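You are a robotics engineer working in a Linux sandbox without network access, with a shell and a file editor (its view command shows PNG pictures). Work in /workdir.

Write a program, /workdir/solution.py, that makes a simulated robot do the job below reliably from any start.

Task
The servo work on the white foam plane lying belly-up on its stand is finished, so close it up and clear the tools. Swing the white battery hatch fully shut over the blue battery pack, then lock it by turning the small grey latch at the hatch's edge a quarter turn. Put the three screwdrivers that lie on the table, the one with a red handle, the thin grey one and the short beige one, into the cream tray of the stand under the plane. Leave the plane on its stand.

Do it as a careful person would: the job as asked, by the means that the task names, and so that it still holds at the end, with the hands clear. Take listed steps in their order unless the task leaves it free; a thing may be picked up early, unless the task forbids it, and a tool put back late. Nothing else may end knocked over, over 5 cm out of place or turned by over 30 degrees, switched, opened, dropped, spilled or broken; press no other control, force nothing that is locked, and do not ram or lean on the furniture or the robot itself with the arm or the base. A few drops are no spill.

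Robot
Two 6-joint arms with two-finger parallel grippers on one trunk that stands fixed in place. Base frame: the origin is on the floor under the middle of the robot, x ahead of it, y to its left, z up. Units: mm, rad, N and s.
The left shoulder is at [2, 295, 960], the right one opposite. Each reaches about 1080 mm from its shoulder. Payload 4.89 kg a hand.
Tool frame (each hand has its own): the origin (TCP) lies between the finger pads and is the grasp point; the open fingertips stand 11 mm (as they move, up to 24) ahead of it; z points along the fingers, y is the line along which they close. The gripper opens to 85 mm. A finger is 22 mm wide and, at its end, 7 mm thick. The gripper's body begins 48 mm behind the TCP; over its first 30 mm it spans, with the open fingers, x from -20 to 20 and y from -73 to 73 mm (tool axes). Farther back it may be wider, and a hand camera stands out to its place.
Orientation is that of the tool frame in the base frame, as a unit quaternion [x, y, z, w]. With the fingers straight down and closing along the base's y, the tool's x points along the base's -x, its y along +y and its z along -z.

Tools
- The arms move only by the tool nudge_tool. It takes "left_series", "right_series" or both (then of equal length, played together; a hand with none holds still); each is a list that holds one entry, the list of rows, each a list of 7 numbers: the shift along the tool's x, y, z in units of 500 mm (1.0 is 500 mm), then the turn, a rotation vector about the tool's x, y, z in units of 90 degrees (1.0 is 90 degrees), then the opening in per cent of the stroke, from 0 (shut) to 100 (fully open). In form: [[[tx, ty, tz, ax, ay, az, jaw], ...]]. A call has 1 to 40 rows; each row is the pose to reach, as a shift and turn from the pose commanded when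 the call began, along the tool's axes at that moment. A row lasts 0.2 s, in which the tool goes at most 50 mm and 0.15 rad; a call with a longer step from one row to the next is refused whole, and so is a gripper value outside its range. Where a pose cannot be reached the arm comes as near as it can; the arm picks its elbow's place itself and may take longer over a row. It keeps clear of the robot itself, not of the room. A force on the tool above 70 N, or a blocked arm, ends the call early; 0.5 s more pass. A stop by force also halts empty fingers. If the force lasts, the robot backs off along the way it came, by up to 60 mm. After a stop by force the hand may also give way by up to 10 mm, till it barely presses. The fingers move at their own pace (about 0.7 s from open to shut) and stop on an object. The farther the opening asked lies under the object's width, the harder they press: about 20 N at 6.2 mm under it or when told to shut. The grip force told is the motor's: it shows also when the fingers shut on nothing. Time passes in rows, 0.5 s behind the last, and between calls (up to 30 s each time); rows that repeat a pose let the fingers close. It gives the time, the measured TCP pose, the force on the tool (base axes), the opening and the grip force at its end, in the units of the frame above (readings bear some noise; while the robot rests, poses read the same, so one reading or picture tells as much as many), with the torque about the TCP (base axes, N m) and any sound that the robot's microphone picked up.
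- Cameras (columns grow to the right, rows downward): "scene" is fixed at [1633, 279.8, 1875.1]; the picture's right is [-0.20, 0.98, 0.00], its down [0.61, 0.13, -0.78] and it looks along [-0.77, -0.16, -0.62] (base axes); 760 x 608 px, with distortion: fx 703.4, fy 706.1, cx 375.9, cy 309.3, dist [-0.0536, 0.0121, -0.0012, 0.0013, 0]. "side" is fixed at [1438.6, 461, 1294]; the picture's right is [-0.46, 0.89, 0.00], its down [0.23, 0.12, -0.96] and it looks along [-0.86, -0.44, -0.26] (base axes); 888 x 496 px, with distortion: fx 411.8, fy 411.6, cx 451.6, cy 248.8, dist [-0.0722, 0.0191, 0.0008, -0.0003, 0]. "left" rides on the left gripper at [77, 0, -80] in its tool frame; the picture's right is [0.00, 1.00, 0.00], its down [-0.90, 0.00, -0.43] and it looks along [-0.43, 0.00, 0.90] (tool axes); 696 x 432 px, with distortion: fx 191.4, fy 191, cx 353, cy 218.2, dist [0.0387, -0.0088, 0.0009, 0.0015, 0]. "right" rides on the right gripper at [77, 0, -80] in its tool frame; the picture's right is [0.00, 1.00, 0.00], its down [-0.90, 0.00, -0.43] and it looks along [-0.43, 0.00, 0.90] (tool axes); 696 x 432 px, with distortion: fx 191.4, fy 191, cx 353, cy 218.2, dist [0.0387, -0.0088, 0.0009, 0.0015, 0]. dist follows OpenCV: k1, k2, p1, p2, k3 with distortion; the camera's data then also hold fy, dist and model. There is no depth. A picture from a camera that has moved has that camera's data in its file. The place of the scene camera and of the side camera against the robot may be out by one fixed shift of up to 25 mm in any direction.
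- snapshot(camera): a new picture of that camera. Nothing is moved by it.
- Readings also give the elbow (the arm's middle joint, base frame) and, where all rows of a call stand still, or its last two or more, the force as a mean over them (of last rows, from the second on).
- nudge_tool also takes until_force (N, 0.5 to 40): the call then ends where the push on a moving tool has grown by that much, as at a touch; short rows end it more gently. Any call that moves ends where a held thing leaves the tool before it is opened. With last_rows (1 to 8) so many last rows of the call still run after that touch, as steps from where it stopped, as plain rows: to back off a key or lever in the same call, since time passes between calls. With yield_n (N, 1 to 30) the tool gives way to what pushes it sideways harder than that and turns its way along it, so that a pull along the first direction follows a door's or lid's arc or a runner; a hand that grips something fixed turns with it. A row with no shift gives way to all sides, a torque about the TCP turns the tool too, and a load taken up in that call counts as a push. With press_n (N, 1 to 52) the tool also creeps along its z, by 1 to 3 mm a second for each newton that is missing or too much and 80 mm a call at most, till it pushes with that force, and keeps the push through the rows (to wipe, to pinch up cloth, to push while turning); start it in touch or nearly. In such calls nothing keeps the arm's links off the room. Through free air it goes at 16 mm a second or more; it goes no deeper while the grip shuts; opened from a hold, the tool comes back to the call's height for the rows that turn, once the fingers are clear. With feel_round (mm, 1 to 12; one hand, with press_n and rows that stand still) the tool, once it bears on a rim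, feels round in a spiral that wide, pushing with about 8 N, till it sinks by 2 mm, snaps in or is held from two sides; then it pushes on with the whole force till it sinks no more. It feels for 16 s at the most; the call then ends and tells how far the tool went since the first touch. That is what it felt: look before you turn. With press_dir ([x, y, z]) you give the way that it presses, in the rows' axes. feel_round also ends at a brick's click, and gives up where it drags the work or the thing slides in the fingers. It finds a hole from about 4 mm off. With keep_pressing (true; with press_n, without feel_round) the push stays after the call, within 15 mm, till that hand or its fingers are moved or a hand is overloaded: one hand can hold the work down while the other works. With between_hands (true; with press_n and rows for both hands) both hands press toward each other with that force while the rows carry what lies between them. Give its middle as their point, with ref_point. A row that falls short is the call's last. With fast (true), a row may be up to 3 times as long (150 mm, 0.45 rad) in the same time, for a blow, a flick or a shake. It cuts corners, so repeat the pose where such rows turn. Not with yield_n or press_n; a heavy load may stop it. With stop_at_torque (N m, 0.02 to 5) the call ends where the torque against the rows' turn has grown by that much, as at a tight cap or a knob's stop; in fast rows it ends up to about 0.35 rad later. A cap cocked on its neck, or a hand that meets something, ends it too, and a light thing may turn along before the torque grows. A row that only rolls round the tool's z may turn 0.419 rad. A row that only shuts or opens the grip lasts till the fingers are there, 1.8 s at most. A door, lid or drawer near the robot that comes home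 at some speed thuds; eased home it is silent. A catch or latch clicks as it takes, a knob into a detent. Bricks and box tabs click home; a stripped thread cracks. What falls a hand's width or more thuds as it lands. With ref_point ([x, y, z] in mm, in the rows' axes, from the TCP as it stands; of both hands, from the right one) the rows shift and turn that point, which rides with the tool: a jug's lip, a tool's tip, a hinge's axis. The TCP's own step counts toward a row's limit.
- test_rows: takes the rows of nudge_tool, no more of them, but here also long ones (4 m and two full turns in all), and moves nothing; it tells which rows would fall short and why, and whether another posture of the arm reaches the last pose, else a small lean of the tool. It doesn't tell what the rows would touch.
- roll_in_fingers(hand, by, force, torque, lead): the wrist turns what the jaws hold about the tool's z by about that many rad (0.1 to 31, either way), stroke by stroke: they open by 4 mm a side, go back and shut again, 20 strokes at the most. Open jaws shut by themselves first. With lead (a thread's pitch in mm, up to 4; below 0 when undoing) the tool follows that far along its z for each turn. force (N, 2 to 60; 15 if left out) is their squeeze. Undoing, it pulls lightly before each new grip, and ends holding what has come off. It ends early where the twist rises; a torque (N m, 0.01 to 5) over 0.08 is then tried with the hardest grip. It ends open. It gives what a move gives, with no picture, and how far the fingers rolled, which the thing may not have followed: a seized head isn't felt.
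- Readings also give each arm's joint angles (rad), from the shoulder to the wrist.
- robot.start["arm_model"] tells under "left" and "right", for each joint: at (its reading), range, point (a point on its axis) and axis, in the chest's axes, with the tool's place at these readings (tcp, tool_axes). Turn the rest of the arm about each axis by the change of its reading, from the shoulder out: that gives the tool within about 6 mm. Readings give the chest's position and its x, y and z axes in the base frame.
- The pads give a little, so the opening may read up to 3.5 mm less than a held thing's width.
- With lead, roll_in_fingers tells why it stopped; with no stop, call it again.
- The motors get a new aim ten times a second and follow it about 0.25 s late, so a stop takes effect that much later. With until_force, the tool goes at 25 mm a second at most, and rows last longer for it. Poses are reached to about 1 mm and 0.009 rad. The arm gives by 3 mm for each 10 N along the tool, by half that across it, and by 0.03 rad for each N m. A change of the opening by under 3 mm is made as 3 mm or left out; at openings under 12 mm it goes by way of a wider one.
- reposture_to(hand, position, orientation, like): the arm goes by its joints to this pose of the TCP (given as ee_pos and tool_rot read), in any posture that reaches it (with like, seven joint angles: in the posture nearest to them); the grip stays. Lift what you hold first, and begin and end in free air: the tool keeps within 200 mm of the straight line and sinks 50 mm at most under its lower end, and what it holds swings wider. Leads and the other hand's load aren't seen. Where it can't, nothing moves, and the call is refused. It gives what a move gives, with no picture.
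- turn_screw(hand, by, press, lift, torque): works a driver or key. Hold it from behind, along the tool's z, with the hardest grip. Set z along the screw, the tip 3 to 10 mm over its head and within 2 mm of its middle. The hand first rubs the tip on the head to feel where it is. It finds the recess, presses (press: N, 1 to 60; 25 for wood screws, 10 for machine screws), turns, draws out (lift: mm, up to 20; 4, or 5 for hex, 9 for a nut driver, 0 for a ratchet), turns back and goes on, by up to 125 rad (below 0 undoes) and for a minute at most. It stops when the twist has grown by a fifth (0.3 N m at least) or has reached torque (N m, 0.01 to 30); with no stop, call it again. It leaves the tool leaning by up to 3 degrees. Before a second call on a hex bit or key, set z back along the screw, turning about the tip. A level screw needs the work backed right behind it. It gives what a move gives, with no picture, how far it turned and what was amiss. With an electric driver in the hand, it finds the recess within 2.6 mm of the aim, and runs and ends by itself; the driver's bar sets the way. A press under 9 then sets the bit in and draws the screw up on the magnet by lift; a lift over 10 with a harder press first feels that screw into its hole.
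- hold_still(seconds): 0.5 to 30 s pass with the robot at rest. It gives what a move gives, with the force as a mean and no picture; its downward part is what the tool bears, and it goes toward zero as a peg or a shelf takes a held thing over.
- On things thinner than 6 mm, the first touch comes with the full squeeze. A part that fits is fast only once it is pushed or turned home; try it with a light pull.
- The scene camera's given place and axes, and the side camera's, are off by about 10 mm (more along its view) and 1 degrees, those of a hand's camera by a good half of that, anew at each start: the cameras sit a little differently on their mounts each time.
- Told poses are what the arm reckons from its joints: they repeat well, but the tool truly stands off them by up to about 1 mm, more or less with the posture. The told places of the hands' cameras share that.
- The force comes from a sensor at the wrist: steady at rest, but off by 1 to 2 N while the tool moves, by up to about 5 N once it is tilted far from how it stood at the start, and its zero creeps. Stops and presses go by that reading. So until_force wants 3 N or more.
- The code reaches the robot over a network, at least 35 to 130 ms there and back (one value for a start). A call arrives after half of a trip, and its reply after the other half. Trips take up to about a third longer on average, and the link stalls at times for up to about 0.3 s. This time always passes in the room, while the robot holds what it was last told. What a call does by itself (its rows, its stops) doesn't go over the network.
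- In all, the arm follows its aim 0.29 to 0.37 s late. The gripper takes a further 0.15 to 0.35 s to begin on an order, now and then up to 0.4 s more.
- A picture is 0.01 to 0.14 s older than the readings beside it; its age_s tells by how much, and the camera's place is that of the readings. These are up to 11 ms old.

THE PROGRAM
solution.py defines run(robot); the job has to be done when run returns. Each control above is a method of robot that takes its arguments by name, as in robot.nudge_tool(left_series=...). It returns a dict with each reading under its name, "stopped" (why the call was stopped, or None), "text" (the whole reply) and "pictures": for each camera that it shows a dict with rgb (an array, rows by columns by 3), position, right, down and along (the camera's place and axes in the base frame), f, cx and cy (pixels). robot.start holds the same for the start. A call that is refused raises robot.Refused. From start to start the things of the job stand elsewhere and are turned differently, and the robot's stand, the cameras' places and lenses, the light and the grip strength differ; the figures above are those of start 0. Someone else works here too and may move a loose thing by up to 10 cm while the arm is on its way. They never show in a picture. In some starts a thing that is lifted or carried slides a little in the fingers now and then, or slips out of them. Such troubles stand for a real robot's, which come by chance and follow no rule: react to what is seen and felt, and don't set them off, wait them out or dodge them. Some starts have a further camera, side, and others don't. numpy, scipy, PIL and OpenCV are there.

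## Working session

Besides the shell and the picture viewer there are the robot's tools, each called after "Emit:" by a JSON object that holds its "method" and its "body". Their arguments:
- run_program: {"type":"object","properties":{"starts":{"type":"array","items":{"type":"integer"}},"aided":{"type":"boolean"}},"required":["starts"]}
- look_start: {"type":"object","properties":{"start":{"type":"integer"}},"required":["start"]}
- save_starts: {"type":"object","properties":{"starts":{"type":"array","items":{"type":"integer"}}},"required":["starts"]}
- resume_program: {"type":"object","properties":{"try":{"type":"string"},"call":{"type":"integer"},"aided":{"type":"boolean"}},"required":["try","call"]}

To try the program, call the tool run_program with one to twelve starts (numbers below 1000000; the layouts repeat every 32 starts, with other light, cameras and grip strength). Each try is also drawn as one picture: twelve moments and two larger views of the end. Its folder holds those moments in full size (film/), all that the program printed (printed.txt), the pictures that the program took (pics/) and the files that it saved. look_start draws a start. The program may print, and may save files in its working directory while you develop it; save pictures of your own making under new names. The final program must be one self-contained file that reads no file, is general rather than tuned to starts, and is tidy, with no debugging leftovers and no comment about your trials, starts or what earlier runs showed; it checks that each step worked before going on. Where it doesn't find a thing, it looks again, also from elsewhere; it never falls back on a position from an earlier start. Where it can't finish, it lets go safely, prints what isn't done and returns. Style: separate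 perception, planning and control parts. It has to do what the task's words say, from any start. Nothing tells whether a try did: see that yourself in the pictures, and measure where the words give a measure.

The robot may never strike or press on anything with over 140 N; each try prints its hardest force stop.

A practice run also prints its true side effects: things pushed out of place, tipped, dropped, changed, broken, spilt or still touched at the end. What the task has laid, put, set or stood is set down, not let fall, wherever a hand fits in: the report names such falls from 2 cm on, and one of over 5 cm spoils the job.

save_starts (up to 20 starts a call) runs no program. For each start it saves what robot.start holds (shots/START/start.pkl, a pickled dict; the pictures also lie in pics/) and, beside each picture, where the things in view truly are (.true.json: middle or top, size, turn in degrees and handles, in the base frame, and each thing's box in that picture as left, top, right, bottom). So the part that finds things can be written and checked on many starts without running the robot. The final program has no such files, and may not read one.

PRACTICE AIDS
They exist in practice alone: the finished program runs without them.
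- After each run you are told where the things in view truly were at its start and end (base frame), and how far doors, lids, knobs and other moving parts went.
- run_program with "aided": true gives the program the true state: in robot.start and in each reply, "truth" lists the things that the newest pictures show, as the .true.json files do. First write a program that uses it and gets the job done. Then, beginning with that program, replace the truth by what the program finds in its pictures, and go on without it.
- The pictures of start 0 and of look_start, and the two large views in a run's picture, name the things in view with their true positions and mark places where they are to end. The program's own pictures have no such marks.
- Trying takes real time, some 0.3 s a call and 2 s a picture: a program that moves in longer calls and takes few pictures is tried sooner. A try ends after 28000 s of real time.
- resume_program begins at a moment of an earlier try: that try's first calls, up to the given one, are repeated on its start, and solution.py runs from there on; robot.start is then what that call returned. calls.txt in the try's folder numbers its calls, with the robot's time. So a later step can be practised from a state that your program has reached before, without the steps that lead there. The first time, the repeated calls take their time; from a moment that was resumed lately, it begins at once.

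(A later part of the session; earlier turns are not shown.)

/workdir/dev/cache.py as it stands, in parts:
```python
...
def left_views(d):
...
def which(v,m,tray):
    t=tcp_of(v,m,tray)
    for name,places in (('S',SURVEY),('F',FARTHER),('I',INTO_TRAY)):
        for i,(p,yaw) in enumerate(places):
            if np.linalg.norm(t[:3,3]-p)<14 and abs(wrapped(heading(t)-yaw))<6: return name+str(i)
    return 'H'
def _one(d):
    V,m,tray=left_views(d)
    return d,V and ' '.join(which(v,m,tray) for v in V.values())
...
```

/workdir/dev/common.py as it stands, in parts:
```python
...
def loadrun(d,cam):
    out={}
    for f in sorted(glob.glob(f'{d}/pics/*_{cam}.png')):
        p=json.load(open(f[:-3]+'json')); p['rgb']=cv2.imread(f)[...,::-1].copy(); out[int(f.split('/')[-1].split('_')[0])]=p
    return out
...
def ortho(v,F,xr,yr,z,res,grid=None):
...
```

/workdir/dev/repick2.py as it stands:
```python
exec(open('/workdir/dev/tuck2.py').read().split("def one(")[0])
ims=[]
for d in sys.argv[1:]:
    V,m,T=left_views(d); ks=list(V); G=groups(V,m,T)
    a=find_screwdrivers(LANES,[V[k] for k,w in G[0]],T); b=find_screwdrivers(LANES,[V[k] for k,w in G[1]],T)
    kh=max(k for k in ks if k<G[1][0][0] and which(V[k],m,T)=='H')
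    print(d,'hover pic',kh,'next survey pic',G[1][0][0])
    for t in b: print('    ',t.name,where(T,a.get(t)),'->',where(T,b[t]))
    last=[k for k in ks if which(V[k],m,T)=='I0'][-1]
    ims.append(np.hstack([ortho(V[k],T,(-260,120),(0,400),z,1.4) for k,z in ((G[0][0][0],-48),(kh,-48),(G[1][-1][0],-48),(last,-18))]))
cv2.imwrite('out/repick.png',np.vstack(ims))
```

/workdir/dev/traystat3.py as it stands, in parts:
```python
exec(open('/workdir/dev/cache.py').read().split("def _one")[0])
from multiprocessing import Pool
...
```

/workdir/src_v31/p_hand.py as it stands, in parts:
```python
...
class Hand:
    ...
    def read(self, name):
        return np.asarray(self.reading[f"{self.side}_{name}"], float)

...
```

Emit:
{"method": "run_program", "body": {"starts": [5585,5651,5684,5750,5783,5849,5882,5948,5981,6047]}}

```text
start 5585: the program ran to its end; ended at 258 s after 110 calls; force stops 0; side effects: none; picture: runs/037_start5585/film.png
truly, at the start (base frame, mm): battery hatch middle [721.0, -140.0, 1166.0], turned to 80.0 degrees (shut 0.0, open 165.0); hatch latch middle [650.0, -86.0, 1131.0], turned to 90.0 degrees (shut 0.0, open 90.0); flat screwdriver middle [846.0, 309.0, 770.0], turned -19.0 degrees; parts tray middle [741.0, -72.0, 797.0], turned 168.0 degrees; fine screwdriver middle [716.0, 232.0, 768.0], turned 135.0 degrees; pocket screwdriver middle [640.0, 166.0, 766.0], turned 135.0 degrees; elevator link adjuster middle [246.0, -55.0, 1092.0], turned to 360.0 degrees (shut 0.0, open 1080.0); left main wheel middle [603.0, -210.0, 1194.0], turned to -0.2 degrees (shut 0.0, open 360.0); elevator middle [209.0, -11.0, 1068.0], turned to 3.0 degrees (shut 0.0, open 30.0); rudder link adjuster middle [255.0, 10.0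, 1033.0], turned to -360.0 degrees (shut 0.0, open 1080.0); right main wheel middle [646.0, 38.0, 1200.0], turned to -0.2 degrees (shut 0.0, open 360.0); foam trainer plane middle [589.0, -76.0, 1037.0], turned 170.0 degrees; battery strap middle [692.0, -115.0, 1086.0], its own corners [[696.0, -130.0, 1064.0], [680.0, -127.0, 1065.0], [688.0, -88.0, 1090.0], [704.0, -91.0, 1089.0]], 79% lying open; rudder middle [181.0, -3.0, 976.0], turned to -3.0 degrees (shut 0.0, open 35.0); battery pack middle [694.0, -108.0, 1074.0], turned 170.0 degrees
truly, at the end (base frame, mm): battery hatch middle [726.0, -100.0, 1121.0], turned to -0.0 degrees (shut 0.0, open 165.0); hatch latch middle [653.0, -90.0, 1131.0], turned to 0.3 degrees (shut 0.0, open 90.0); flat screwdriver middle [677.0, 0.0, 798.0], turned -102.0 degrees; parts tray middle [739.0, -70.0, 797.0], turned 169.0 degrees; fine screwdriver middle [727.0, -7.0, 797.0], turned -101.0 degrees; pocket screwdriver middle [713.0, 19.0, 795.0], turned -99.0 degrees; left main wheel middle [603.0, -210.0, 1193.0], turned to -0.1 degrees (shut 0.0, open 360.0); right main wheel middle [646.0, 38.0, 1200.0], turned to -0.0 degrees (shut 0.0, open 360.0); elevator trim slider middle [942.0, 111.0, 815.0], slid to 0.0 (shut -9.0, open 9.0); foam trainer plane middle [589.0, -76.0, 1037.0], turned 170.0 degrees; elevator stick middle [960.0, 80.0, 831.0], turned to -0.0 degrees (shut 0.0, open 25.0); servo tester knob middle [890.0, 390.0, 785.0], turned to -120.0 degrees (shut -120.0, open 120.0); servo horn middle [849.0, 424.0, 788.0], turned to -45.0 degrees (shut 0.0, open 60.0); transmitter power switch middle [984.0, 124.0, 814.0], slid to 11.0 (shut 0.0, open 11.0); servo tester middle [884.0, 396.0, 773.0], turned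 135.0 degrees; aileron gimbal middle [960.0, 80.0, 802.0], turned to 0.0 degrees (shut 0.0, open 25.0)
truly, parts that move: battery hatch turns from 0 (shut) to 165 (open) degrees: 80 at the start, -0 to 80 on the way, -0 at the end; hatch latch turns from 0 (shut) to 90 (open) degrees: 90 at the start, 0.3 to 90 on the way, 0.3 at the end; elevator link adjuster turns from 0 (shut) to 1080 (open) degrees: 360 at the start, 360 to 360 on the way, 360 at the end; left main wheel turns from 0 (shut) to 360 (open) degrees: -0.2 at the start, -0.2 to -0.1 on the way, -0.1 at the end; elevator turns from 0 (shut) to 30 (open) degrees: 3 at the start, 3 to 3.4 on the way, 3.4 at the end; rudder link adjuster turns from 0 (shut) to 1080 (open) degrees: -360 at the start, -360 to -360 on the way, -360 at the end; right main wheel turns from 0 (shut) to 360 (open) degrees: -0.2 at the start, -0.2 to -0 on the way, -0 at the end; rudder turns from 0 (shut) to 35 (open) degrees: -3 at the start, -3 to -3 on the way, -3 at the end
The hatch is shut and locked, and the three screwdrivers lie in the tray.

start 5651: the program ran to its end; ended at 241 s after 108 calls; force stops 0; side effects: none; picture: runs/037_start5651/film.png
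truly, at the start (base frame, mm): battery hatch middle [721.0, -140.0, 1166.0], turned to 80.0 degrees (shut 0.0, open 165.0); hatch latch middle [650.0, -86.0, 1131.0], turned to 90.0 degrees (shut 0.0, open 90.0); flat screwdriver middle [751.0, 318.0, 770.0], turned -49.0 degrees; parts tray middle [741.0, -72.0, 797.0], turned 168.0 degrees; fine screwdriver middle [716.0, 232.0, 768.0], turned 135.0 degrees; pocket screwdriver middle [640.0, 166.0, 766.0], turned 135.0 degrees; elevator link adjuster middle [246.0, -55.0, 1092.0], turned to 360.0 degrees (shut 0.0, open 1080.0); left main wheel middle [603.0, -210.0, 1194.0], turned to -0.2 degrees (shut 0.0, open 360.0); elevator middle [209.0, -11.0, 1068.0], turned to 3.0 degrees (shut 0.0, open 30.0); right main wheel middle [646.0, 38.0, 1200.0], turned to -0.2 degrees (shut 0.0, open 360.0); rudder link adjuster middle [255.0, 10.0, 1033.0], turned to -360.0 degrees (shut 0.0, open 1080.0); foam trainer plane middle [589.0, -76.0, 1037.0], turned 170.0 degrees; battery strap middle [692.0, -115.0, 1086.0], its own corners [[696.0, -130.0, 1064.0], [680.0, -127.0, 1065.0], [688.0, -88.0, 1090.0], [704.0, -91.0, 1089.0]], 79% lying open; rudder middle [181.0, -3.0, 976.0], turned to -3.0 degrees (shut 0.0, open 35.0); battery pack middle [694.0, -108.0, 1074.0], turned 170.0 degrees
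truly, at the end (base frame, mm): battery hatch middle [727.0, -100.0, 1121.0], turned to -0.0 degrees (shut 0.0, open 165.0); hatch latch middle [653.0, -90.0, 1131.0], turned to 0.5 degrees (shut 0.0, open 90.0); flat screwdriver middle [677.0, -1.0, 798.0], turned -102.0 degrees; parts tray middle [740.0, -71.0, 797.0], turned 169.0 degrees; fine screwdriver middle [728.0, -8.0, 797.0], turned -101.0 degrees; pocket screwdriver middle [710.0, 17.0, 795.0], turned -103.0 degrees; left main wheel middle [603.0, -211.0, 1193.0], turned to -0.1 degrees (shut 0.0, open 360.0); right main wheel middle [646.0, 38.0, 1200.0], turned to -0.0 degrees (shut 0.0, open 360.0); elevator trim slider middle [942.0, 111.0, 815.0], slid to 0.0 (shut -9.0, open 9.0); foam trainer plane middle [589.0, -76.0, 1037.0], turned 170.0 degrees; elevator stick middle [960.0, 80.0, 831.0], turned to -0.0 degrees (shut 0.0, open 25.0); servo tester knob middle [890.0, 390.0, 785.0], turned to -120.0 degrees (shut -120.0, open 120.0); battery pack middle [695.0, -108.0, 1074.0], turned 170.0 degrees; servo horn middle [849.0, 424.0, 788.0], turned to -45.0 degrees (shut 0.0, open 60.0); transmitter power switch middle [984.0, 124.0, 814.0], slid to 11.0 (shut 0.0, open 11.0); battery strap middle [692.0, -115.0, 1085.0], its own corners [[697.0, -130.0, 1064.0], [681.0, -127.0, 1065.0], [689.0, -88.0, 1090.0], [705.0, -91.0, 1089.0]], 77% lying open
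truly, parts that move: battery hatch turns from 0 (shut) to 165 (open) degrees: 80 at the start, -0 to 80 on the way, -0 at the end; hatch latch turns from 0 (shut) to 90 (open) degrees: 90 at the start, 0.5 to 90 on the way, 0.5 at the end; elevator link adjuster turns from 0 (shut) to 1080 (open) degrees: 360 at the start, 360 to 360 on the way, 360 at the end; left main wheel turns from 0 (shut) to 360 (open) degrees: -0.2 at the start, -0.2 to -0.1 on the way, -0.1 at the end; elevator turns from 0 (shut) to 30 (open) degrees: 3 at the start, 3 to 3.4 on the way, 3.4 at the end; right main wheel turns from 0 (shut) to 360 (open) degrees: -0.2 at the start, -0.2 to -0 on the way, -0 at the end; rudder link adjuster turns from 0 (shut) to 1080 (open) degrees: -360 at the start, -360 to -360 on the way, -360 at the end; rudder turns from 0 (shut) to 35 (open) degrees: -3 at the start, -3 to -3 on the way, -3 at the end
The hatch is shut and locked, and the three screwdrivers lie in the tray.

start 5684: the program ran to its end; ended at 254 s after 108 calls; force stops 0; side effects: none; picture: runs/037_start5684/film.png
truly, at the start (base frame, mm): battery hatch middle [721.0, -140.0, 1166.0], turned to 80.0 degrees (shut 0.0, open 165.0); hatch latch middle [650.0, -86.0, 1131.0], turned to 90.0 degrees (shut 0.0, open 90.0); flat screwdriver middle [762.0, 330.0, 770.0], turned 125.0 degrees; parts tray middle [741.0, -72.0, 797.0], turned 168.0 degrees; fine screwdriver middle [716.0, 232.0, 768.0], turned 135.0 degrees; pocket screwdriver middle [640.0, 166.0, 766.0], turned 135.0 degrees; elevator link adjuster middle [246.0, -55.0, 1092.0], turned to 360.0 degrees (shut 0.0, open 1080.0); left main wheel middle [603.0, -210.0, 1194.0], turned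 to -0.2 degrees (shut 0.0, open 360.0); elevator middle [209.0, -11.0, 1068.0], turned to 3.0 degrees (shut 0.0, open 30.0); rudder link adjuster middle [255.0, 10.0, 1033.0], turned to -360.0 degrees (shut 0.0, open 1080.0); right main wheel middle [646.0, 38.0, 1200.0], turned to -0.2 degrees (shut 0.0, open 360.0); foam trainer plane middle [589.0, -76.0, 1037.0], turned 170.0 degrees; battery strap middle [692.0, -115.0, 1086.0], its own corners [[696.0, -130.0, 1064.0], [680.0, -127.0, 1065.0], [688.0, -88.0, 1090.0], [704.0, -91.0, 1089.0]], 79% lying open; rudder middle [181.0, -3.0, 976.0], turned to -3.0 degrees (shut 0.0, open 35.0); hook-and-loop tab middle [698.0, -79.0, 1087.0], turned 170.0 degrees; battery pack middle [694.0, -108.0, 1074.0], turned 170.0 degrees
truly, at the end (base frame, mm): battery hatch middle [726.0, -100.0, 1121.0], turned to -0.0 degrees (shut 0.0, open 165.0); hatch latch middle [653.0, -90.0, 1131.0], turned to 0.2 degrees (shut 0.0, open 90.0); flat screwdriver middle [676.0, 0.0, 798.0], turned -101.0 degrees; parts tray middle [739.0, -71.0, 797.0], turned 169.0 degrees; fine screwdriver middle [726.0, -7.0, 797.0], turned -101.0 degrees; pocket screwdriver middle [710.0, 18.0, 795.0], turned -104.0 degrees; left main wheel middle [603.0, -211.0, 1193.0], turned to -0.1 degrees (shut 0.0, open 360.0); right main wheel middle [646.0, 38.0, 1200.0], turned to -0.0 degrees (shut 0.0, open 360.0); elevator trim slider middle [942.0, 111.0, 815.0], slid to 0.0 (shut -9.0, open 9.0); foam trainer plane middle [589.0, -76.0, 1037.0], turned 170.0 degrees; elevator stick middle [960.0, 80.0, 831.0], turned to -0.0 degrees (shut 0.0, open 25.0); servo tester knob middle [890.0, 390.0, 785.0], turned to -120.0 degrees (shut -120.0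, open 120.0); servo horn middle [849.0, 424.0, 788.0], turned to -45.0 degrees (shut 0.0, open 60.0); transmitter power switch middle [984.0, 124.0, 814.0], slid to 11.0 (shut 0.0, open 11.0); servo tester middle [884.0, 396.0, 773.0], turned 135.0 degrees; aileron gimbal middle [960.0, 80.0, 802.0], turned to 0.0 degrees (shut 0.0, open 25.0)
truly, parts that move: battery hatch turns from 0 (shut) to 165 (open) degrees: 80 at the start, -0 to 80 on the way, -0 at the end; hatch latch turns from 0 (shut) to 90 (open) degrees: 90 at the start, 0.2 to 90 on the way, 0.2 at the end; elevator link adjuster turns from 0 (shut) to 1080 (open) degrees: 360 at the start, 360 to 360 on the way, 360 at the end; left main wheel turns from 0 (shut) to 360 (open) degrees: -0.2 at the start, -0.2 to -0.1 on the way, -0.1 at the end; elevator turns from 0 (shut) to 30 (open) degrees: 3 at the start, 3 to 3.4 on the way, 3.4 at the end; rudder link adjuster turns from 0 (shut) to 1080 (open) degrees: -360 at the start, -360 to -360 on the way, -360 at the end; right main wheel turns from 0 (shut) to 360 (open) degrees: -0.2 at the start, -0.2 to -0 on the way, -0 at the end; rudder turns from 0 (shut) to 35 (open) degrees: -3 at the start, -3 to -3 on the way, -3 at the end
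The hatch is shut and locked, and the three screwdrivers lie in the tray.

start 5750: the program ran to its end; ended at 238 s after 109 calls; force stops 0; side effects: none; picture: runs/037_start5750/film.png
truly, at the start (base frame, mm): battery hatch middle [686.0, -105.0, 1166.0], turned to 80.0 degrees (shut 0.0, open 165.0); hatch latch middle [615.0, -51.0, 1131.0], turned to 90.0 degrees (shut 0.0, open 90.0); flat screwdriver middle [728.0, 383.0, 770.0], turned -114.0 degrees; parts tray middle [705.0, -36.0, 797.0], turned 168.0 degrees; fine screwdriver middle [681.0, 267.0, 768.0], turned 135.0 degrees; pocket screwdriver middle [605.0, 202.0, 766.0], turned 135.0 degrees; left main wheel middle [567.0, -175.0, 1194.0], turned to -0.2 degrees (shut 0.0, open 360.0); elevator link adjuster middle [211.0, -20.0, 1092.0], turned to 360.0 degrees (shut 0.0, open 1080.0); right main wheel middle [611.0, 73.0, 1200.0], turned to -0.2 degrees (shut 0.0, open 360.0); elevator middle [173.0, 25.0, 1068.0], turned to 3.0 degrees (shut 0.0, open 30.0); foam trainer plane middle [554.0, -41.0, 1037.0], turned 170.0 degrees; battery strap middle [656.0, -80.0, 1086.0], its own corners [[661.0, -94.0, 1064.0], [645.0, -92.0, 1065.0], [653.0, -53.0, 1090.0], [669.0, -56.0, 1089.0]], 79% lying open; battery pack middle [659.0, -72.0, 1074.0], turned 170.0 degrees; rudder middle [146.0, 33.0, 976.0], turned to -3.0 degrees (shut 0.0, open 35.0); battery lead middle [732.0, -85.0, 1089.0]
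truly, at the end (base frame, mm): battery hatch middle [691.0, -65.0, 1121.0], turned to -0.0 degrees (shut 0.0, open 165.0); hatch latch middle [617.0, -54.0, 1131.0], turned to 0.2 degrees (shut 0.0, open 90.0); flat screwdriver middle [643.0, 36.0, 798.0], turned -102.0 degrees; parts tray middle [702.0, -35.0, 797.0], turned 169.0 degrees; fine screwdriver middle [690.0, 29.0, 797.0], turned -103.0 degrees; pocket screwdriver middle [676.0, 60.0, 795.0], turned -102.0 degrees; left main wheel middle [567.0, -175.0, 1193.0], turned to -0.1 degrees (shut 0.0, open 360.0); right main wheel middle [610.0, 73.0, 1200.0], turned to -0.1 degrees (shut 0.0, open 360.0); elevator trim slider middle [907.0, 146.0, 815.0], slid to 0.0 (shut -9.0, open 9.0); foam trainer plane middle [553.0, -41.0, 1037.0], turned 170.0 degrees; elevator stick middle [925.0, 115.0, 831.0], turned to -0.0 degrees (shut 0.0, open 25.0); servo tester knob middle [855.0, 425.0, 785.0], turned to -120.0 degrees (shut -120.0, open 120.0); servo horn middle [813.0, 459.0, 788.0], turned to -45.0 degrees (shut 0.0, open 60.0); transmitter power switch middle [949.0, 159.0, 814.0], slid to 11.0 (shut 0.0, open 11.0); servo tester middle [849.0, 431.0, 773.0], turned 135.0 degrees; aileron gimbal middle [925.0, 115.0, 802.0], turned to 0.0 degrees (shut 0.0, open 25.0)
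truly, parts that move: battery hatch turns from 0 (shut) to 165 (open) degrees: 80 at the start, -0 to 80 on the way, -0 at the end; hatch latch turns from 0 (shut) to 90 (open) degrees: 90 at the start, 0.2 to 90 on the way, 0.2 at the end; left main wheel turns from 0 (shut) to 360 (open) degrees: -0.2 at the start, -0.2 to -0.1 on the way, -0.1 at the end; elevator link adjuster turns from 0 (shut) to 1080 (open) degrees: 360 at the start, 360 to 360 on the way, 360 at the end; right main wheel turns from 0 (shut) to 360 (open) degrees: -0.2 at the start, -0.2 to -0.1 on the way, -0.1 at the end; elevator turns from 0 (shut) to 30 (open) degrees: 3 at the start, 3 to 3.4 on the way, 3.4 at the end; rudder turns from 0 (shut) to 35 (open) degrees: -3 at the start, -3 to -3 on the way, -3 at the end; nose wheel turns from 0 (shut) to 360 (open) degrees: -0.2 at the start, -0.2 to -0.1 on the way, -0.1 at the end
The hatch is shut and locked, and the three screwdrivers lie in the tray.

start 5783: the program ran to its end; ended at 256 s after 110 calls; force stops 0; side effects: none; picture: runs/037_start5783/film.png
truly, at the start (base frame, mm): battery hatch middle [721.0, -140.0, 1166.0], turned to 80.0 degrees (shut 0.0, open 165.0); hatch latch middle [650.0, -86.0, 1131.0], turned to 90.0 degrees (shut 0.0, open 90.0); flat screwdriver middle [812.0, 256.0, 770.0], turned 140.0 degrees; parts tray middle [741.0, -72.0, 797.0], turned 168.0 degrees; fine screwdriver middle [716.0, 232.0, 768.0], turned 135.0 degrees; pocket screwdriver middle [640.0, 166.0, 766.0], turned 135.0 degrees; left main wheel middle [603.0, -210.0, 1194.0], turned to -0.2 degrees (shut 0.0, open 360.0); elevator link adjuster middle [246.0, -55.0, 1092.0], turned to 360.0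 degrees (shut 0.0, open 1080.0); right main wheel middle [646.0, 38.0, 1200.0], turned to -0.2 degrees (shut 0.0, open 360.0); elevator middle [209.0, -11.0, 1068.0], turned to 3.0 degrees (shut 0.0, open 30.0); rudder link adjuster middle [255.0, 10.0, 1033.0], turned to -360.0 degrees (shut 0.0, open 1080.0); rudder middle [181.0, -3.0, 976.0], turned to -3.0 degrees (shut 0.0, open 35.0); foam trainer plane middle [589.0, -76.0, 1037.0], turned 170.0 degrees; battery strap middle [692.0, -115.0, 1086.0], its own corners [[696.0, -130.0, 1064.0], [680.0, -127.0, 1065.0], [688.0, -88.0, 1090.0], [704.0, -91.0, 1089.0]], 79% lying open; battery pack middle [694.0, -108.0, 1074.0], turned 170.0 degrees
truly, at the end (base frame, mm): battery hatch middle [727.0, -100.0, 1121.0], turned to -0.0 degrees (shut 0.0, open 165.0); hatch latch middle [653.0, -90.0, 1131.0], turned to 0.4 degrees (shut 0.0, open 90.0); flat screwdriver middle [680.0, 0.0, 798.0], turned -101.0 degrees; parts tray middle [738.0, -70.0, 797.0], turned 169.0 degrees; fine screwdriver middle [726.0, -7.0, 797.0], turned -101.0 degrees; pocket screwdriver middle [713.0, 16.0, 795.0], turned -102.0 degrees; left main wheel middle [603.0, -211.0, 1193.0], turned to -0.1 degrees (shut 0.0, open 360.0); right main wheel middle [646.0, 38.0, 1200.0], turned to -0.1 degrees (shut 0.0, open 360.0); elevator trim slider middle [942.0, 111.0, 815.0], slid to 0.0 (shut -9.0, open 9.0); foam trainer plane middle [589.0, -76.0, 1037.0], turned 170.0 degrees; elevator stick middle [960.0, 80.0, 831.0], turned to -0.0 degrees (shut 0.0, open 25.0); servo tester knob middle [890.0, 390.0, 785.0], turned to -120.0 degrees (shut -120.0, open 120.0); servo horn middle [849.0, 424.0, 788.0], turned to -45.0 degrees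 (shut 0.0, open 60.0); transmitter power switch middle [984.0, 124.0, 814.0], slid to 11.0 (shut 0.0, open 11.0); servo tester middle [884.0, 396.0, 773.0], turned 135.0 degrees; aileron gimbal middle [960.0, 80.0, 802.0], turned to 0.0 degrees (shut 0.0, open 25.0)
truly, parts that move: battery hatch turns from 0 (shut) to 165 (open) degrees: 80 at the start, -0 to 80 on the way, -0 at the end; hatch latch turns from 0 (shut) to 90 (open) degrees: 90 at the start, 0 to 90 on the way, 0.4 at the end; left main wheel turns from 0 (shut) to 360 (open) degrees: -0.2 at the start, -0.2 to -0.1 on the way, -0.1 at the end; elevator link adjuster turns from 0 (shut) to 1080 (open) degrees: 360 at the start, 360 to 360 on the way, 360 at the end; right main wheel turns from 0 (shut) to 360 (open) degrees: -0.2 at the start, -0.2 to -0.1 on the way, -0.1 at the end; elevator turns from 0 (shut) to 30 (open) degrees: 3 at the start, 3 to 3.4 on the way, 3.4 at the end; rudder link adjuster turns from 0 (shut) to 1080 (open) degrees: -360 at the start, -360 to -360 on the way, -360 at the end; rudder turns from 0 (shut) to 35 (open) degrees: -3 at the start, -3 to -3 on the way, -3 at the end
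The hatch is shut and locked, and the three screwdrivers lie in the tray.

start 5849: the program ran to its end; ended at 251 s after 109 calls; force stops 0; side effects: none; picture: runs/037_start5849/film.png
truly, at the start (base frame, mm): battery hatch middle [721.0, -140.0, 1166.0], turned to 80.0 degrees (shut 0.0, open 165.0); hatch latch middle [650.0, -86.0, 1131.0], turned to 90.0 degrees (shut 0.0, open 90.0); flat screwdriver middle [764.0, 325.0, 770.0], turned -78.0 degrees; parts tray middle [741.0, -72.0, 797.0], turned 168.0 degrees; fine screwdriver middle [716.0, 232.0, 768.0], turned 135.0 degrees; pocket screwdriver middle [640.0, 166.0, 766.0], turned 135.0 degrees; left main wheel middle [603.0, -210.0, 1194.0], turned to -0.2 degrees (shut 0.0, open 360.0); elevator link adjuster middle [246.0, -55.0, 1092.0], turned to 360.0 degrees (shut 0.0, open 1080.0); elevator middle [209.0, -11.0, 1068.0], turned to 3.0 degrees (shut 0.0, open 30.0); rudder link adjuster middle [255.0, 10.0, 1033.0], turned to -360.0 degrees (shut 0.0, open 1080.0); right main wheel middle [646.0, 38.0, 1200.0], turned to -0.2 degrees (shut 0.0, open 360.0); rudder middle [181.0, -3.0, 976.0], turned to -3.0 degrees (shut 0.0, open 35.0); foam trainer plane middle [589.0, -76.0, 1037.0], turned 170.0 degrees; battery strap middle [692.0, -115.0, 1086.0], its own corners [[696.0, -130.0, 1064.0], [680.0, -127.0, 1065.0], [688.0, -88.0, 1090.0], [704.0, -91.0, 1089.0]], 79% lying open; hook-and-loop tab middle [698.0, -79.0, 1087.0], turned 170.0 degrees; battery pack middle [694.0, -108.0, 1074.0], turned 170.0 degrees
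truly, at the end (base frame, mm): battery hatch middle [726.0, -100.0, 1121.0], turned to -0.0 degrees (shut 0.0, open 165.0); hatch latch middle [652.0, -90.0, 1131.0], turned to 0.4 degrees (shut 0.0, open 90.0); flat screwdriver middle [677.0, 0.0, 798.0], turned -104.0 degrees; parts tray middle [741.0, -71.0, 797.0], turned 168.0 degrees; fine screwdriver middle [728.0, -7.0, 797.0], turned -102.0 degrees; pocket screwdriver middle [702.0, 21.0, 795.0], turned -102.0 degrees; left main wheel middle [602.0, -210.0, 1193.0], turned to -0.1 degrees (shut 0.0, open 360.0); right main wheel middle [646.0, 38.0, 1200.0], turned to -0.1 degrees (shut 0.0, open 360.0); elevator trim slider middle [942.0, 111.0, 815.0], slid to 0.0 (shut -9.0, open 9.0); foam trainer plane middle [589.0, -76.0, 1037.0], turned 170.0 degrees; elevator stick middle [960.0, 80.0, 831.0], turned to -0.0 degrees (shut 0.0, open 25.0); servo tester knob middle [890.0, 390.0, 785.0], turned to -120.0 degrees (shut -120.0, open 120.0); servo horn middle [849.0, 424.0, 788.0], turned to -45.0 degrees (shut 0.0, open 60.0); transmitter power switch middle [984.0, 124.0, 814.0], slid to 11.0 (shut 0.0, open 11.0); servo tester middle [884.0, 396.0, 773.0], turned 135.0 degrees; aileron gimbal middle [960.0, 80.0, 802.0], turned to 0.0 degrees (shut 0.0, open 25.0)
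truly, parts that move: battery hatch turns from 0 (shut) to 165 (open) degrees: 80 at the start, -0 to 80 on the way, -0 at the end; hatch latch turns from 0 (shut) to 90 (open) degrees: 90 at the start, 0.4 to 90 on the way, 0.4 at the end; left main wheel turns from 0 (shut) to 360 (open) degrees: -0.2 at the start, -0.2 to -0.1 on the way, -0.1 at the end; elevator link adjuster turns from 0 (shut) to 1080 (open) degrees: 360 at the start, 360 to 360 on the way, 360 at the end; elevator turns from 0 (shut) to 30 (open) degrees: 3 at the start, 3 to 3.4 on the way, 3.4 at the end; rudder link adjuster turns from 0 (shut) to 1080 (open) degrees: -360 at the start, -360 to -360 on the way, -360 at the end; right main wheel turns from 0 (shut) to 360 (open) degrees: -0.2 at the start, -0.2 to -0.1 on the way, -0.1 at the end; rudder turns from 0 (shut) to 35 (open) degrees: -3 at the start, -3 to -3 on the way, -3 at the end
The hatch is shut and locked, and the three screwdrivers lie in the tray.

start 5882: the program ran to its end; ended at 242 s after 108 calls; force stops 0; side effects: none; picture: runs/037_start5882/film.png
truly, at the start (base frame, mm): battery hatch middle [721.0, -140.0, 1166.0], turned to 80.0 degrees (shut 0.0, open 165.0); hatch latch middle [650.0, -86.0, 1131.0], turned to 90.0 degrees (shut 0.0, open 90.0); flat screwdriver middle [835.0, 266.0, 770.0], turned 179.0 degrees; parts tray middle [741.0, -72.0, 797.0], turned 168.0 degrees; fine screwdriver middle [716.0, 232.0, 768.0], turned 135.0 degrees; pocket screwdriver middle [640.0, 166.0, 766.0], turned 135.0 degrees; elevator link adjuster middle [246.0, -55.0, 1092.0], turned to 360.0 degrees (shut 0.0, open 1080.0); right main wheel middle [646.0, 38.0, 1200.0], turned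 to -0.2 degrees (shut 0.0, open 360.0); elevator middle [209.0, -11.0, 1068.0], turned to 3.0 degrees (shut 0.0, open 30.0); rudder link adjuster middle [255.0, 10.0, 1033.0], turned to -360.0 degrees (shut 0.0, open 1080.0); rudder middle [181.0, -3.0, 976.0], turned to -3.0 degrees (shut 0.0, open 35.0)
truly, at the end (base frame, mm): battery hatch middle [726.0, -101.0, 1121.0], turned to -0.0 degrees (shut 0.0, open 165.0); hatch latch middle [653.0, -90.0, 1131.0], turned to 0.4 degrees (shut 0.0, open 90.0); flat screwdriver middle [682.0, -3.0, 798.0], turned -102.0 degrees; parts tray middle [741.0, -71.0, 797.0], turned 168.0 degrees; fine screwdriver middle [731.0, -8.0, 797.0], turned -102.0 degrees; pocket screwdriver middle [711.0, 17.0, 795.0], turned -101.0 degrees; left main wheel middle [603.0, -211.0, 1193.0], turned to -0.1 degrees (shut 0.0, open 360.0); right main wheel middle [646.0, 37.0, 1200.0], turned to -0.1 degrees (shut 0.0, open 360.0); elevator trim slider middle [942.0, 111.0, 815.0], slid to 0.0 (shut -9.0, open 9.0); foam trainer plane middle [589.0, -76.0, 1037.0], turned 170.0 degrees; elevator stick middle [960.0, 80.0, 831.0], turned to -0.0 degrees (shut 0.0, open 25.0); servo tester knob middle [890.0, 390.0, 785.0], turned to -120.0 degrees (shut -120.0, open 120.0); servo horn middle [849.0, 424.0, 788.0], turned to -45.0 degrees (shut 0.0, open 60.0); transmitter power switch middle [984.0, 124.0, 814.0], slid to 11.0 (shut 0.0, open 11.0); servo tester middle [884.0, 396.0, 773.0], turned 135.0 degrees; aileron gimbal middle [960.0, 80.0, 802.0], turned to 0.0 degrees (shut 0.0, open 25.0)
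truly, parts that move: battery hatch turns from 0 (shut) to 165 (open) degrees: 80 at the start, -0 to 80 on the way, -0 at the end; hatch latch turns from 0 (shut) to 90 (open) degrees: 90 at the start, 0.4 to 90 on the way, 0.4 at the end; elevator link adjuster turns from 0 (shut) to 1080 (open) degrees: 360 at the start, 360 to 360 on the way, 360 at the end; right main wheel turns from 0 (shut) to 360 (open) degrees: -0.2 at the start, -0.2 to -0.1 on the way, -0.1 at the end; elevator turns from 0 (shut) to 30 (open) degrees: 3 at the start, 3 to 3.4 on the way, 3.4 at the end; rudder link adjuster turns from 0 (shut) to 1080 (open) degrees: -360 at the start, -360 to -360 on the way, -360 at the end; rudder turns from 0 (shut) to 35 (open) degrees: -3 at the start, -3 to -3 on the way, -3 at the end; left main wheel turns from 0 (shut) to 360 (open) degrees: -0.2 at the start, -0.2 to -0.1 on the way, -0.1 at the end
The hatch is shut and locked, and the three screwdrivers lie in the tray.

start 5948: the program ran to its end; ended at 265 s after 110 calls; force stops 0; side effects: none; picture: runs/037_start5948/film.png
truly, at the start (base frame, mm): battery hatch middle [721.0, -140.0, 1166.0], turned to 80.0 degrees (shut 0.0, open 165.0); hatch latch middle [650.0, -86.0, 1131.0], turned to 90.0 degrees (shut 0.0, open 90.0); flat screwdriver middle [856.0, 330.0, 770.0], turned 140.0 degrees; parts tray middle [741.0, -72.0, 797.0], turned 168.0 degrees; fine screwdriver middle [716.0, 232.0, 768.0], turned 135.0 degrees; pocket screwdriver middle [640.0, 166.0, 766.0], turned 135.0 degrees; left main wheel middle [603.0, -210.0, 1194.0], turned to -0.2 degrees (shut 0.0, open 360.0); elevator link adjuster middle [246.0, -55.0, 1092.0], turned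 to 360.0 degrees (shut 0.0, open 1080.0); elevator middle [209.0, -11.0, 1068.0], turned to 3.0 degrees (shut 0.0, open 30.0); right main wheel middle [646.0, 38.0, 1200.0], turned to -0.2 degrees (shut 0.0, open 360.0); rudder link adjuster middle [255.0, 10.0, 1033.0], turned to -360.0 degrees (shut 0.0, open 1080.0); rudder middle [181.0, -3.0, 976.0], turned to -3.0 degrees (shut 0.0, open 35.0); foam trainer plane middle [589.0, -76.0, 1037.0], turned 170.0 degrees
truly, at the end (base frame, mm): battery hatch middle [727.0, -100.0, 1121.0], turned to -0.0 degrees (shut 0.0, open 165.0); hatch latch middle [653.0, -90.0, 1131.0], turned to -0.0 degrees (shut 0.0, open 90.0); flat screwdriver middle [681.0, 0.0, 798.0], turned -101.0 degrees; parts tray middle [741.0, -71.0, 797.0], turned 168.0 degrees; fine screwdriver middle [732.0, -8.0, 797.0], turned -101.0 degrees; pocket screwdriver middle [710.0, 16.0, 795.0], turned -101.0 degrees; left main wheel middle [603.0, -210.0, 1193.0], turned to -0.1 degrees (shut 0.0, open 360.0); right main wheel middle [646.0, 38.0, 1200.0], turned to -0.1 degrees (shut 0.0, open 360.0); elevator trim slider middle [942.0, 111.0, 815.0], slid to 0.0 (shut -9.0, open 9.0); foam trainer plane middle [589.0, -76.0, 1037.0], turned 170.0 degrees; elevator stick middle [960.0, 80.0, 831.0], turned to -0.0 degrees (shut 0.0, open 25.0); servo tester knob middle [890.0, 390.0, 785.0], turned to -120.0 degrees (shut -120.0, open 120.0); servo horn middle [849.0, 424.0, 788.0], turned to -45.0 degrees (shut 0.0, open 60.0); transmitter power switch middle [984.0, 124.0, 814.0], slid to 11.0 (shut 0.0, open 11.0); servo tester middle [884.0, 396.0, 773.0], turned 135.0 degrees; aileron gimbal middle [960.0, 80.0, 802.0], turned to 0.0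 degrees (shut 0.0, open 25.0)
truly, parts that move: battery hatch turns from 0 (shut) to 165 (open) degrees: 80 at the start, -0 to 80 on the way, -0 at the end; hatch latch turns from 0 (shut) to 90 (open) degrees: 90 at the start, -0 to 90 on the way, -0 at the end; left main wheel turns from 0 (shut) to 360 (open) degrees: -0.2 at the start, -0.2 to -0.1 on the way, -0.1 at the end; elevator link adjuster turns from 0 (shut) to 1080 (open) degrees: 360 at the start, 360 to 360 on the way, 360 at the end; elevator turns from 0 (shut) to 30 (open) degrees: 3 at the start, 3 to 3.4 on the way, 3.4 at the end; right main wheel turns from 0 (shut) to 360 (open) degrees: -0.2 at the start, -0.2 to -0.1 on the way, -0.1 at the end; rudder link adjuster turns from 0 (shut) to 1080 (open) degrees: -360 at the start, -360 to -360 on the way, -360 at the end; rudder turns from 0 (shut) to 35 (open) degrees: -3 at the start, -3 to -3 on the way, -3 at the end
The hatch is shut and locked, and the three screwdrivers lie in the tray.

start 5981: the program ran to its end; ended at 268 s after 128 calls; force stops 0; side effects: none; picture: runs/037_start5981/film.png
truly, at the start (base frame, mm): battery hatch middle [721.0, -140.0, 1166.0], turned to 80.0 degrees (shut 0.0, open 165.0); hatch latch middle [650.0, -86.0, 1131.0], turned to 90.0 degrees (shut 0.0, open 90.0); flat screwdriver middle [750.0, 319.0, 770.0], turned -59.0 degrees; parts tray middle [741.0, -72.0, 797.0], turned 168.0 degrees; fine screwdriver middle [716.0, 232.0, 768.0], turned 135.0 degrees; pocket screwdriver middle [640.0, 166.0, 766.0], turned 135.0 degrees; left main wheel middle [603.0, -210.0, 1194.0], turned to -0.2 degrees (shut 0.0, open 360.0); elevator link adjuster middle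 [246.0, -55.0, 1092.0], turned to 360.0 degrees (shut 0.0, open 1080.0); elevator middle [209.0, -11.0, 1068.0], turned to 3.0 degrees (shut 0.0, open 30.0); rudder link adjuster middle [255.0, 10.0, 1033.0], turned to -360.0 degrees (shut 0.0, open 1080.0); right main wheel middle [646.0, 38.0, 1200.0], turned to -0.2 degrees (shut 0.0, open 360.0); rudder middle [181.0, -3.0, 976.0], turned to -3.0 degrees (shut 0.0, open 35.0); foam trainer plane middle [589.0, -76.0, 1037.0], turned 170.0 degrees; battery strap middle [692.0, -115.0, 1086.0], its own corners [[696.0, -130.0, 1064.0], [680.0, -127.0, 1065.0], [688.0, -88.0, 1090.0], [704.0, -91.0, 1089.0]], 79% lying open; battery pack middle [694.0, -108.0, 1074.0], turned 170.0 degrees
truly, at the end (base frame, mm): battery hatch middle [727.0, -101.0, 1121.0], turned to -0.0 degrees (shut 0.0, open 165.0); hatch latch middle [653.0, -90.0, 1131.0], turned to 0.3 degrees (shut 0.0, open 90.0); flat screwdriver middle [682.0, -3.0, 798.0], turned -101.0 degrees; parts tray middle [741.0, -72.0, 797.0], turned 168.0 degrees; fine screwdriver middle [732.0, -10.0, 797.0], turned -101.0 degrees; pocket screwdriver middle [710.0, 13.0, 795.0], turned -100.0 degrees; left main wheel middle [603.0, -211.0, 1193.0], turned to -0.1 degrees (shut 0.0, open 360.0); right main wheel middle [646.0, 37.0, 1200.0], turned to -0.1 degrees (shut 0.0, open 360.0); elevator trim slider middle [942.0, 111.0, 815.0], slid to 0.0 (shut -9.0, open 9.0); foam trainer plane middle [589.0, -76.0, 1037.0], turned 170.0 degrees; elevator stick middle [960.0, 80.0, 831.0], turned to -0.0 degrees (shut 0.0, open 25.0); servo tester knob middle [890.0, 390.0, 785.0], turned to -120.0 degrees (shut -120.0, open 120.0); servo horn middle [849.0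, 424.0, 788.0], turned to -45.0 degrees (shut 0.0, open 60.0); transmitter power switch middle [984.0, 124.0, 814.0], slid to 11.0 (shut 0.0, open 11.0); servo tester middle [884.0, 396.0, 773.0], turned 135.0 degrees; aileron gimbal middle [960.0, 80.0, 802.0], turned to 0.0 degrees (shut 0.0, open 25.0)
truly, parts that move: battery hatch turns from 0 (shut) to 165 (open) degrees: 80 at the start, -0 to 80 on the way, -0 at the end; hatch latch turns from 0 (shut) to 90 (open) degrees: 90 at the start, 0.3 to 90 on the way, 0.3 at the end; left main wheel turns from 0 (shut) to 360 (open) degrees: -0.2 at the start, -0.2 to -0.1 on the way, -0.1 at the end; elevator link adjuster turns from 0 (shut) to 1080 (open) degrees: 360 at the start, 360 to 360 on the way, 360 at the end; elevator turns from 0 (shut) to 30 (open) degrees: 3 at the start, 3 to 3.4 on the way, 3.4 at the end; rudder link adjuster turns from 0 (shut) to 1080 (open) degrees: -360 at the start, -360 to -360 on the way, -360 at the end; right main wheel turns from 0 (shut) to 360 (open) degrees: -0.2 at the start, -0.2 to -0.1 on the way, -0.1 at the end; rudder turns from 0 (shut) to 35 (open) degrees: -3 at the start, -3 to -3 on the way, -3 at the end
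The hatch is shut and locked, and the three screwdrivers lie in the tray.

start 6047: the program ran to its end; ended at 246 s after 110 calls; force stops 0; side effects: none; picture: runs/037_start6047/film.png
truly, at the start (base frame, mm): battery hatch middle [721.0, -140.0, 1166.0], turned to 80.0 degrees (shut 0.0, open 165.0); hatch latch middle [650.0, -86.0, 1131.0], turned to 90.0 degrees (shut 0.0, open 90.0); flat screwdriver middle [812.0, 293.0, 770.0], turned -82.0 degrees; parts tray middle [741.0, -72.0, 797.0], turned 168.0 degrees; fine screwdriver middle [716.0, 232.0, 768.0], turned 135.0 degrees; pocket screwdriver middle [640.0, 166.0, 766.0], turned 135.0 degrees; elevator link adjuster middle [246.0, -55.0, 1092.0], turned to 360.0 degrees (shut 0.0, open 1080.0); left main wheel middle [603.0, -210.0, 1194.0], turned to -0.2 degrees (shut 0.0, open 360.0); right main wheel middle [646.0, 38.0, 1200.0], turned to -0.2 degrees (shut 0.0, open 360.0); elevator middle [209.0, -11.0, 1068.0], turned to 3.0 degrees (shut 0.0, open 30.0); rudder link adjuster middle [255.0, 10.0, 1033.0], turned to -360.0 degrees (shut 0.0, open 1080.0); foam trainer plane middle [589.0, -76.0, 1037.0], turned 170.0 degrees; rudder middle [181.0, -3.0, 976.0], turned to -3.0 degrees (shut 0.0, open 35.0); battery strap middle [692.0, -115.0, 1086.0], its own corners [[696.0, -130.0, 1064.0], [680.0, -127.0, 1065.0], [688.0, -88.0, 1090.0], [704.0, -91.0, 1089.0]], 79% lying open; hook-and-loop tab middle [698.0, -79.0, 1087.0], turned 170.0 degrees; battery pack middle [694.0, -108.0, 1074.0], turned 170.0 degrees
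truly, at the end (base frame, mm): battery hatch middle [726.0, -100.0, 1121.0], turned to -0.0 degrees (shut 0.0, open 165.0); hatch latch middle [652.0, -90.0, 1131.0], turned to 0.4 degrees (shut 0.0, open 90.0); flat screwdriver middle [679.0, -1.0, 798.0], turned -101.0 degrees; parts tray middle [741.0, -71.0, 797.0], turned 168.0 degrees; fine screwdriver middle [730.0, -8.0, 797.0], turned -101.0 degrees; pocket screwdriver middle [706.0, 18.0, 795.0], turned -101.0 degrees; left main wheel middle [602.0, -211.0, 1193.0], turned to -0.1 degrees (shut 0.0, open 360.0); right main wheel middle [646.0, 38.0, 1200.0], turned to -0.0 degrees (shut 0.0, open 360.0); elevator trim slider middle [942.0, 111.0, 815.0], slid to 0.0 (shut -9.0, open 9.0); foam trainer plane middle [589.0, -76.0, 1037.0], turned 170.0 degrees; elevator stick middle [960.0, 80.0, 831.0], turned to -0.0 degrees (shut 0.0, open 25.0); servo tester knob middle [890.0, 390.0, 785.0], turned to -120.0 degrees (shut -120.0, open 120.0); servo horn middle [849.0, 424.0, 788.0], turned to -45.0 degrees (shut 0.0, open 60.0); transmitter power switch middle [984.0, 124.0, 814.0], slid to 11.0 (shut 0.0, open 11.0); servo tester middle [884.0, 396.0, 773.0], turned 135.0 degrees; aileron gimbal middle [960.0, 80.0, 802.0], turned to 0.0 degrees (shut 0.0, open 25.0)
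truly, parts that move: battery hatch turns from 0 (shut) to 165 (open) degrees: 80 at the start, -0 to 80 on the way, -0 at the end; hatch latch turns from 0 (shut) to 90 (open) degrees: 90 at the start, 0.3 to 90 on the way, 0.4 at the end; elevator link adjuster turns from 0 (shut) to 1080 (open) degrees: 360 at the start, 360 to 360 on the way, 360 at the end; left main wheel turns from 0 (shut) to 360 (open) degrees: -0.2 at the start, -0.2 to -0.1 on the way, -0.1 at the end; right main wheel turns from 0 (shut) to 360 (open) degrees: -0.2 at the start, -0.2 to -0 on the way, -0 at the end; elevator turns from 0 (shut) to 30 (open) degrees: 3 at the start, 3 to 3.4 on the way, 3.4 at the end; rudder link adjuster turns from 0 (shut) to 1080 (open) degrees: -360 at the start, -360 to -360 on the way, -360 at the end; rudder turns from 0 (shut) to 35 (open) degrees: -3 at the start, -3 to -3 on the way, -3 at the end
The hatch is shut and locked, and the three screwdrivers lie in the tray.
```

```bash
cd /workdir && cat > dev/final.py <<'E'
exec(open('/workdir/dev/cache.py').read().split("def _one")[0])
A=[];B=[]
for d in sorted(glob.glob('runs/037_*')):
    V,m,T=left_views(d); k=[k for k in V if which(V[k],m,T)[0]=='I'][-1]
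    im=ortho(V[k],T,(-115,15),(-55,165),-17,1.0); im=cv2.resize(im,(150,254)); cv2.putText(im,d[-4:],(3,248),0,0.5,(0,0,255),1); A.append(im)
    P=loadrun(d,'right'); p=P[sorted(P)[-1]]['rgb'][...,::-1]
    B.append(cv2.resize(p[40:340,170:530],(300,250)))
cv2.imwrite('out/final.png',np.vstack([np.hstack(A),np.hstack(B[:5]),np.hstack(B[5:])]))
E
python3 dev/final.py; timeout 400 python3 dev/repick2.py runs/037_start5981 runs/035_start5156 runs/035_start5255 runs/035_start5387; awk 'NR>1{printf "%s:%.1f%s ", $1, $2-p, ($4=="snapshot"?"S":"")} {p=$2}' runs/037_start5981/calls.txt | cut -d' ' -f46-
```

```text
runs/037_start5981 hover pic 109 next survey pic 120
     red screwdriver [-95. 415. -44.] slope 0 yaw -58 -> [-153.  338.  -44.] slope 0 yaw -61
runs/035_start5156 hover pic 86 next survey pic 98
     red screwdriver [ 25. 429. -44.] slope 0 yaw -57 -> [ 24. 429. -44.] slope 0 yaw -57
     thin grey screwdriver [-49. 267. -46.] slope 0 yaw 134 -> [-83. 184. -46.] slope 0 yaw 126
runs/035_start5255 hover pic 64 next survey pic 77
     red screwdriver [-38. 345. -44.] slope 0 yaw -12 -> [-39. 345. -44.] slope 0 yaw -12
     thin grey screwdriver [-49. 267. -46.] slope 0 yaw 135 -> [-49. 267. -46.] slope 0 yaw 135
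     short beige screwdriver [-126.  199.  -48.] slope 0 yaw 135 -> [-192.  205.  -48.] slope 0 yaw 134
runs/035_start5387 hover pic 64 next survey pic 77
     red screwdriver [-21. 386. -44.] slope 0 yaw -56 -> [-21. 387. -44.] slope 0 yaw -56
     thin grey screwdriver [-49. 267. -46.] slope 0 yaw 135 -> [-49. 267. -46.] slope 0 yaw 135
     short beige screwdriver [-126.  199.  -48.] slope 0 yaw 135 -> [-136.  263.  -48.] slope 0 yaw 137
47:2.1 48:0.0S 49:9.0 50:0.0S 51:2.6 52:1.4 53:1.0 54:4.6 55:1.1 56:2.2 57:2.1 58:5.5 59:2.2 60:1.3 61:4.7 62:2.1 63:1.6 64:1.9 65:5.7 66:0.0S 67:10.2 68:0.0S 69:2.6 70:1.5 71:1.0 72:5.0 73:1.0 74:2.1 75:2.1 76:7.3 77:2.5 78:1.0 79:5.2 80:2.1 81:1.6 82:1.9 83:1.7 84:0.0S 85:4.7 86:0.1S 87:2.8 88:1.4 89:1.1 90:4.9 91:1.1 92:2.2 93:2.3 94:1.7 95:2.0 96:0.1S 97:2.1 98:0.0S 99:2.1 100:0.1S 101:3.3 102:0.1S 103:5.0 104:0.1S 105:2.9 106:1.4 107:1.1 108:4.8 109:1.1 110:2.0 111:2.1 112:3.6 113:2.7 114:1.0 115:4.4 116:2.1 117:1.6 118:1.9 119:1.6 120:0.1S 121:1.5 122:0.1S 123:2.1 124:0.0S 125:2.2 126:0.0S 127:3.3 128:0.1S 
```

View /workdir/out/final.png

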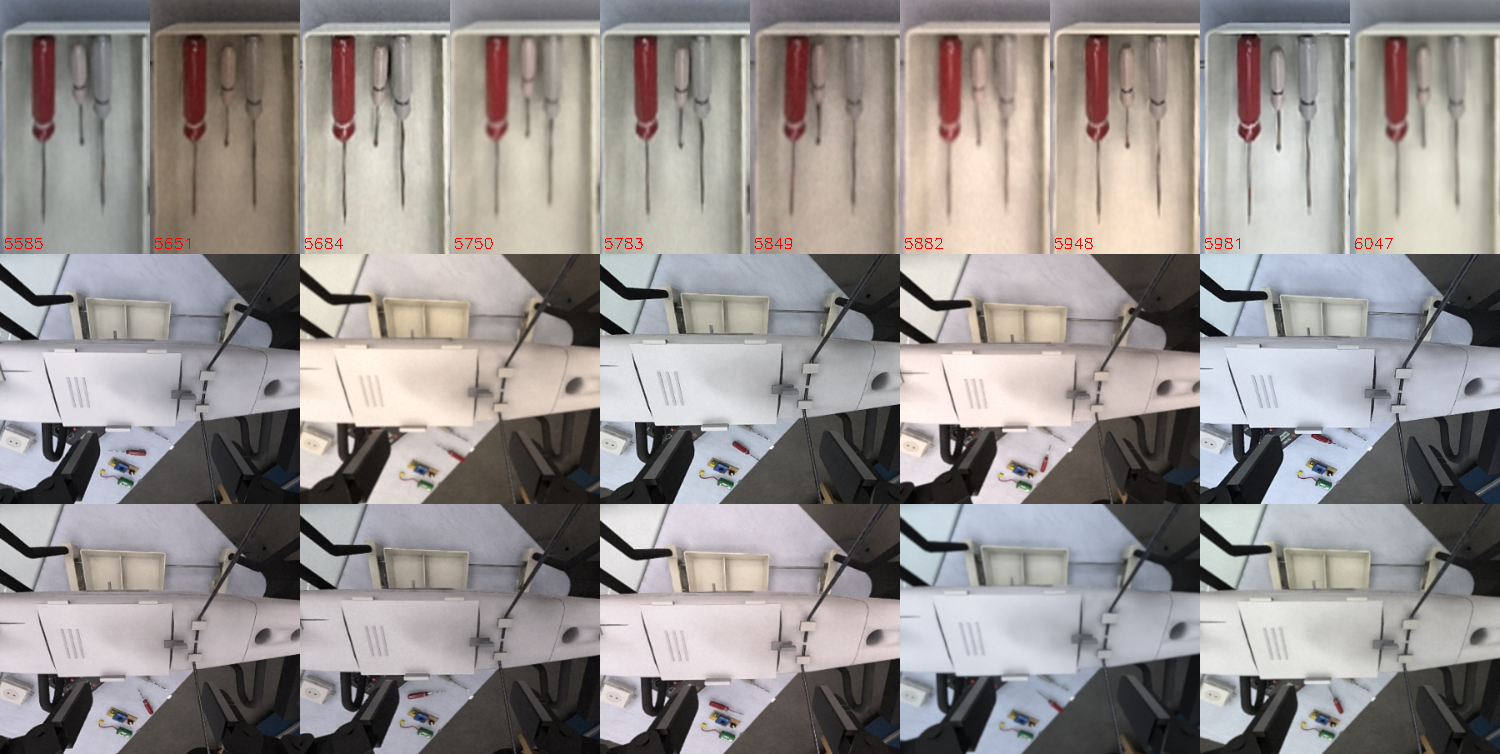

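```bash
cd /workdir && md5sum solution.py runs/037_start5981/solution.py; grep -n "^import\|^from" solution.py; grep -c "open(\|pickle\|truth" solution.py; python3 - <<'E'
import glob
for d in sorted(glob.glob('runs/03[457]_*')):
    L=[l.split() for l in open(d+'/calls.txt')]; t=[float(l[1]) for l in L]; S=[i for i,l in enumerate(L) if l[3]=='snapshot']
    for a,b in zip(S,S[1:]):
        if a>45 and 6<b-a-1<14: print(d[5:],'calls %d-%d'%(a+2,b),[round(t[i]-t[i-1],1) for i in range(a+1,b)])
E
```

```text
6ca338654ca8759ba07cc3b93661c1dd  solution.py
6ca338654ca8759ba07cc3b93661c1dd  runs/037_start5981/solution.py
11:import copy
12:import itertools
13:from collections import namedtuple
15:import cv2
16:import numpy as np
17:from scipy.optimize import least_squares
18:from scipy.spatial.transform import Rotation
0
034_start5024 calls 50-58 [3.3, 1.5, 4.8, 1.2, 2.1, 1.5, 1.6, 1.5, 2.6]
034_start5321 calls 87-94 [2.9, 1.5, 5.0, 1.2, 2.3, 2.3, 1.6, 6.2]
034_start5519 calls 86-95 [2.8, 1.5, 1.1, 5.0, 1.1, 2.3, 2.3, 1.1, 1.5, 2.9]
035_start5156 calls 68-76 [2.7, 1.6, 1.1, 5.0, 1.1, 2.3, 2.3, 1.2, 7.0]
035_start5255 calls 51-59 [2.6, 1.5, 1.0, 4.8, 1.0, 2.3, 2.3, 1.5, 2.7]
035_start5387 calls 51-59 [3.0, 1.6, 1.1, 4.8, 1.2, 2.2, 2.4, 1.5, 2.6]
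037_start5981 calls 87-95 [2.8, 1.4, 1.1, 4.9, 1.1, 2.2, 2.3, 1.7, 2.0]
```

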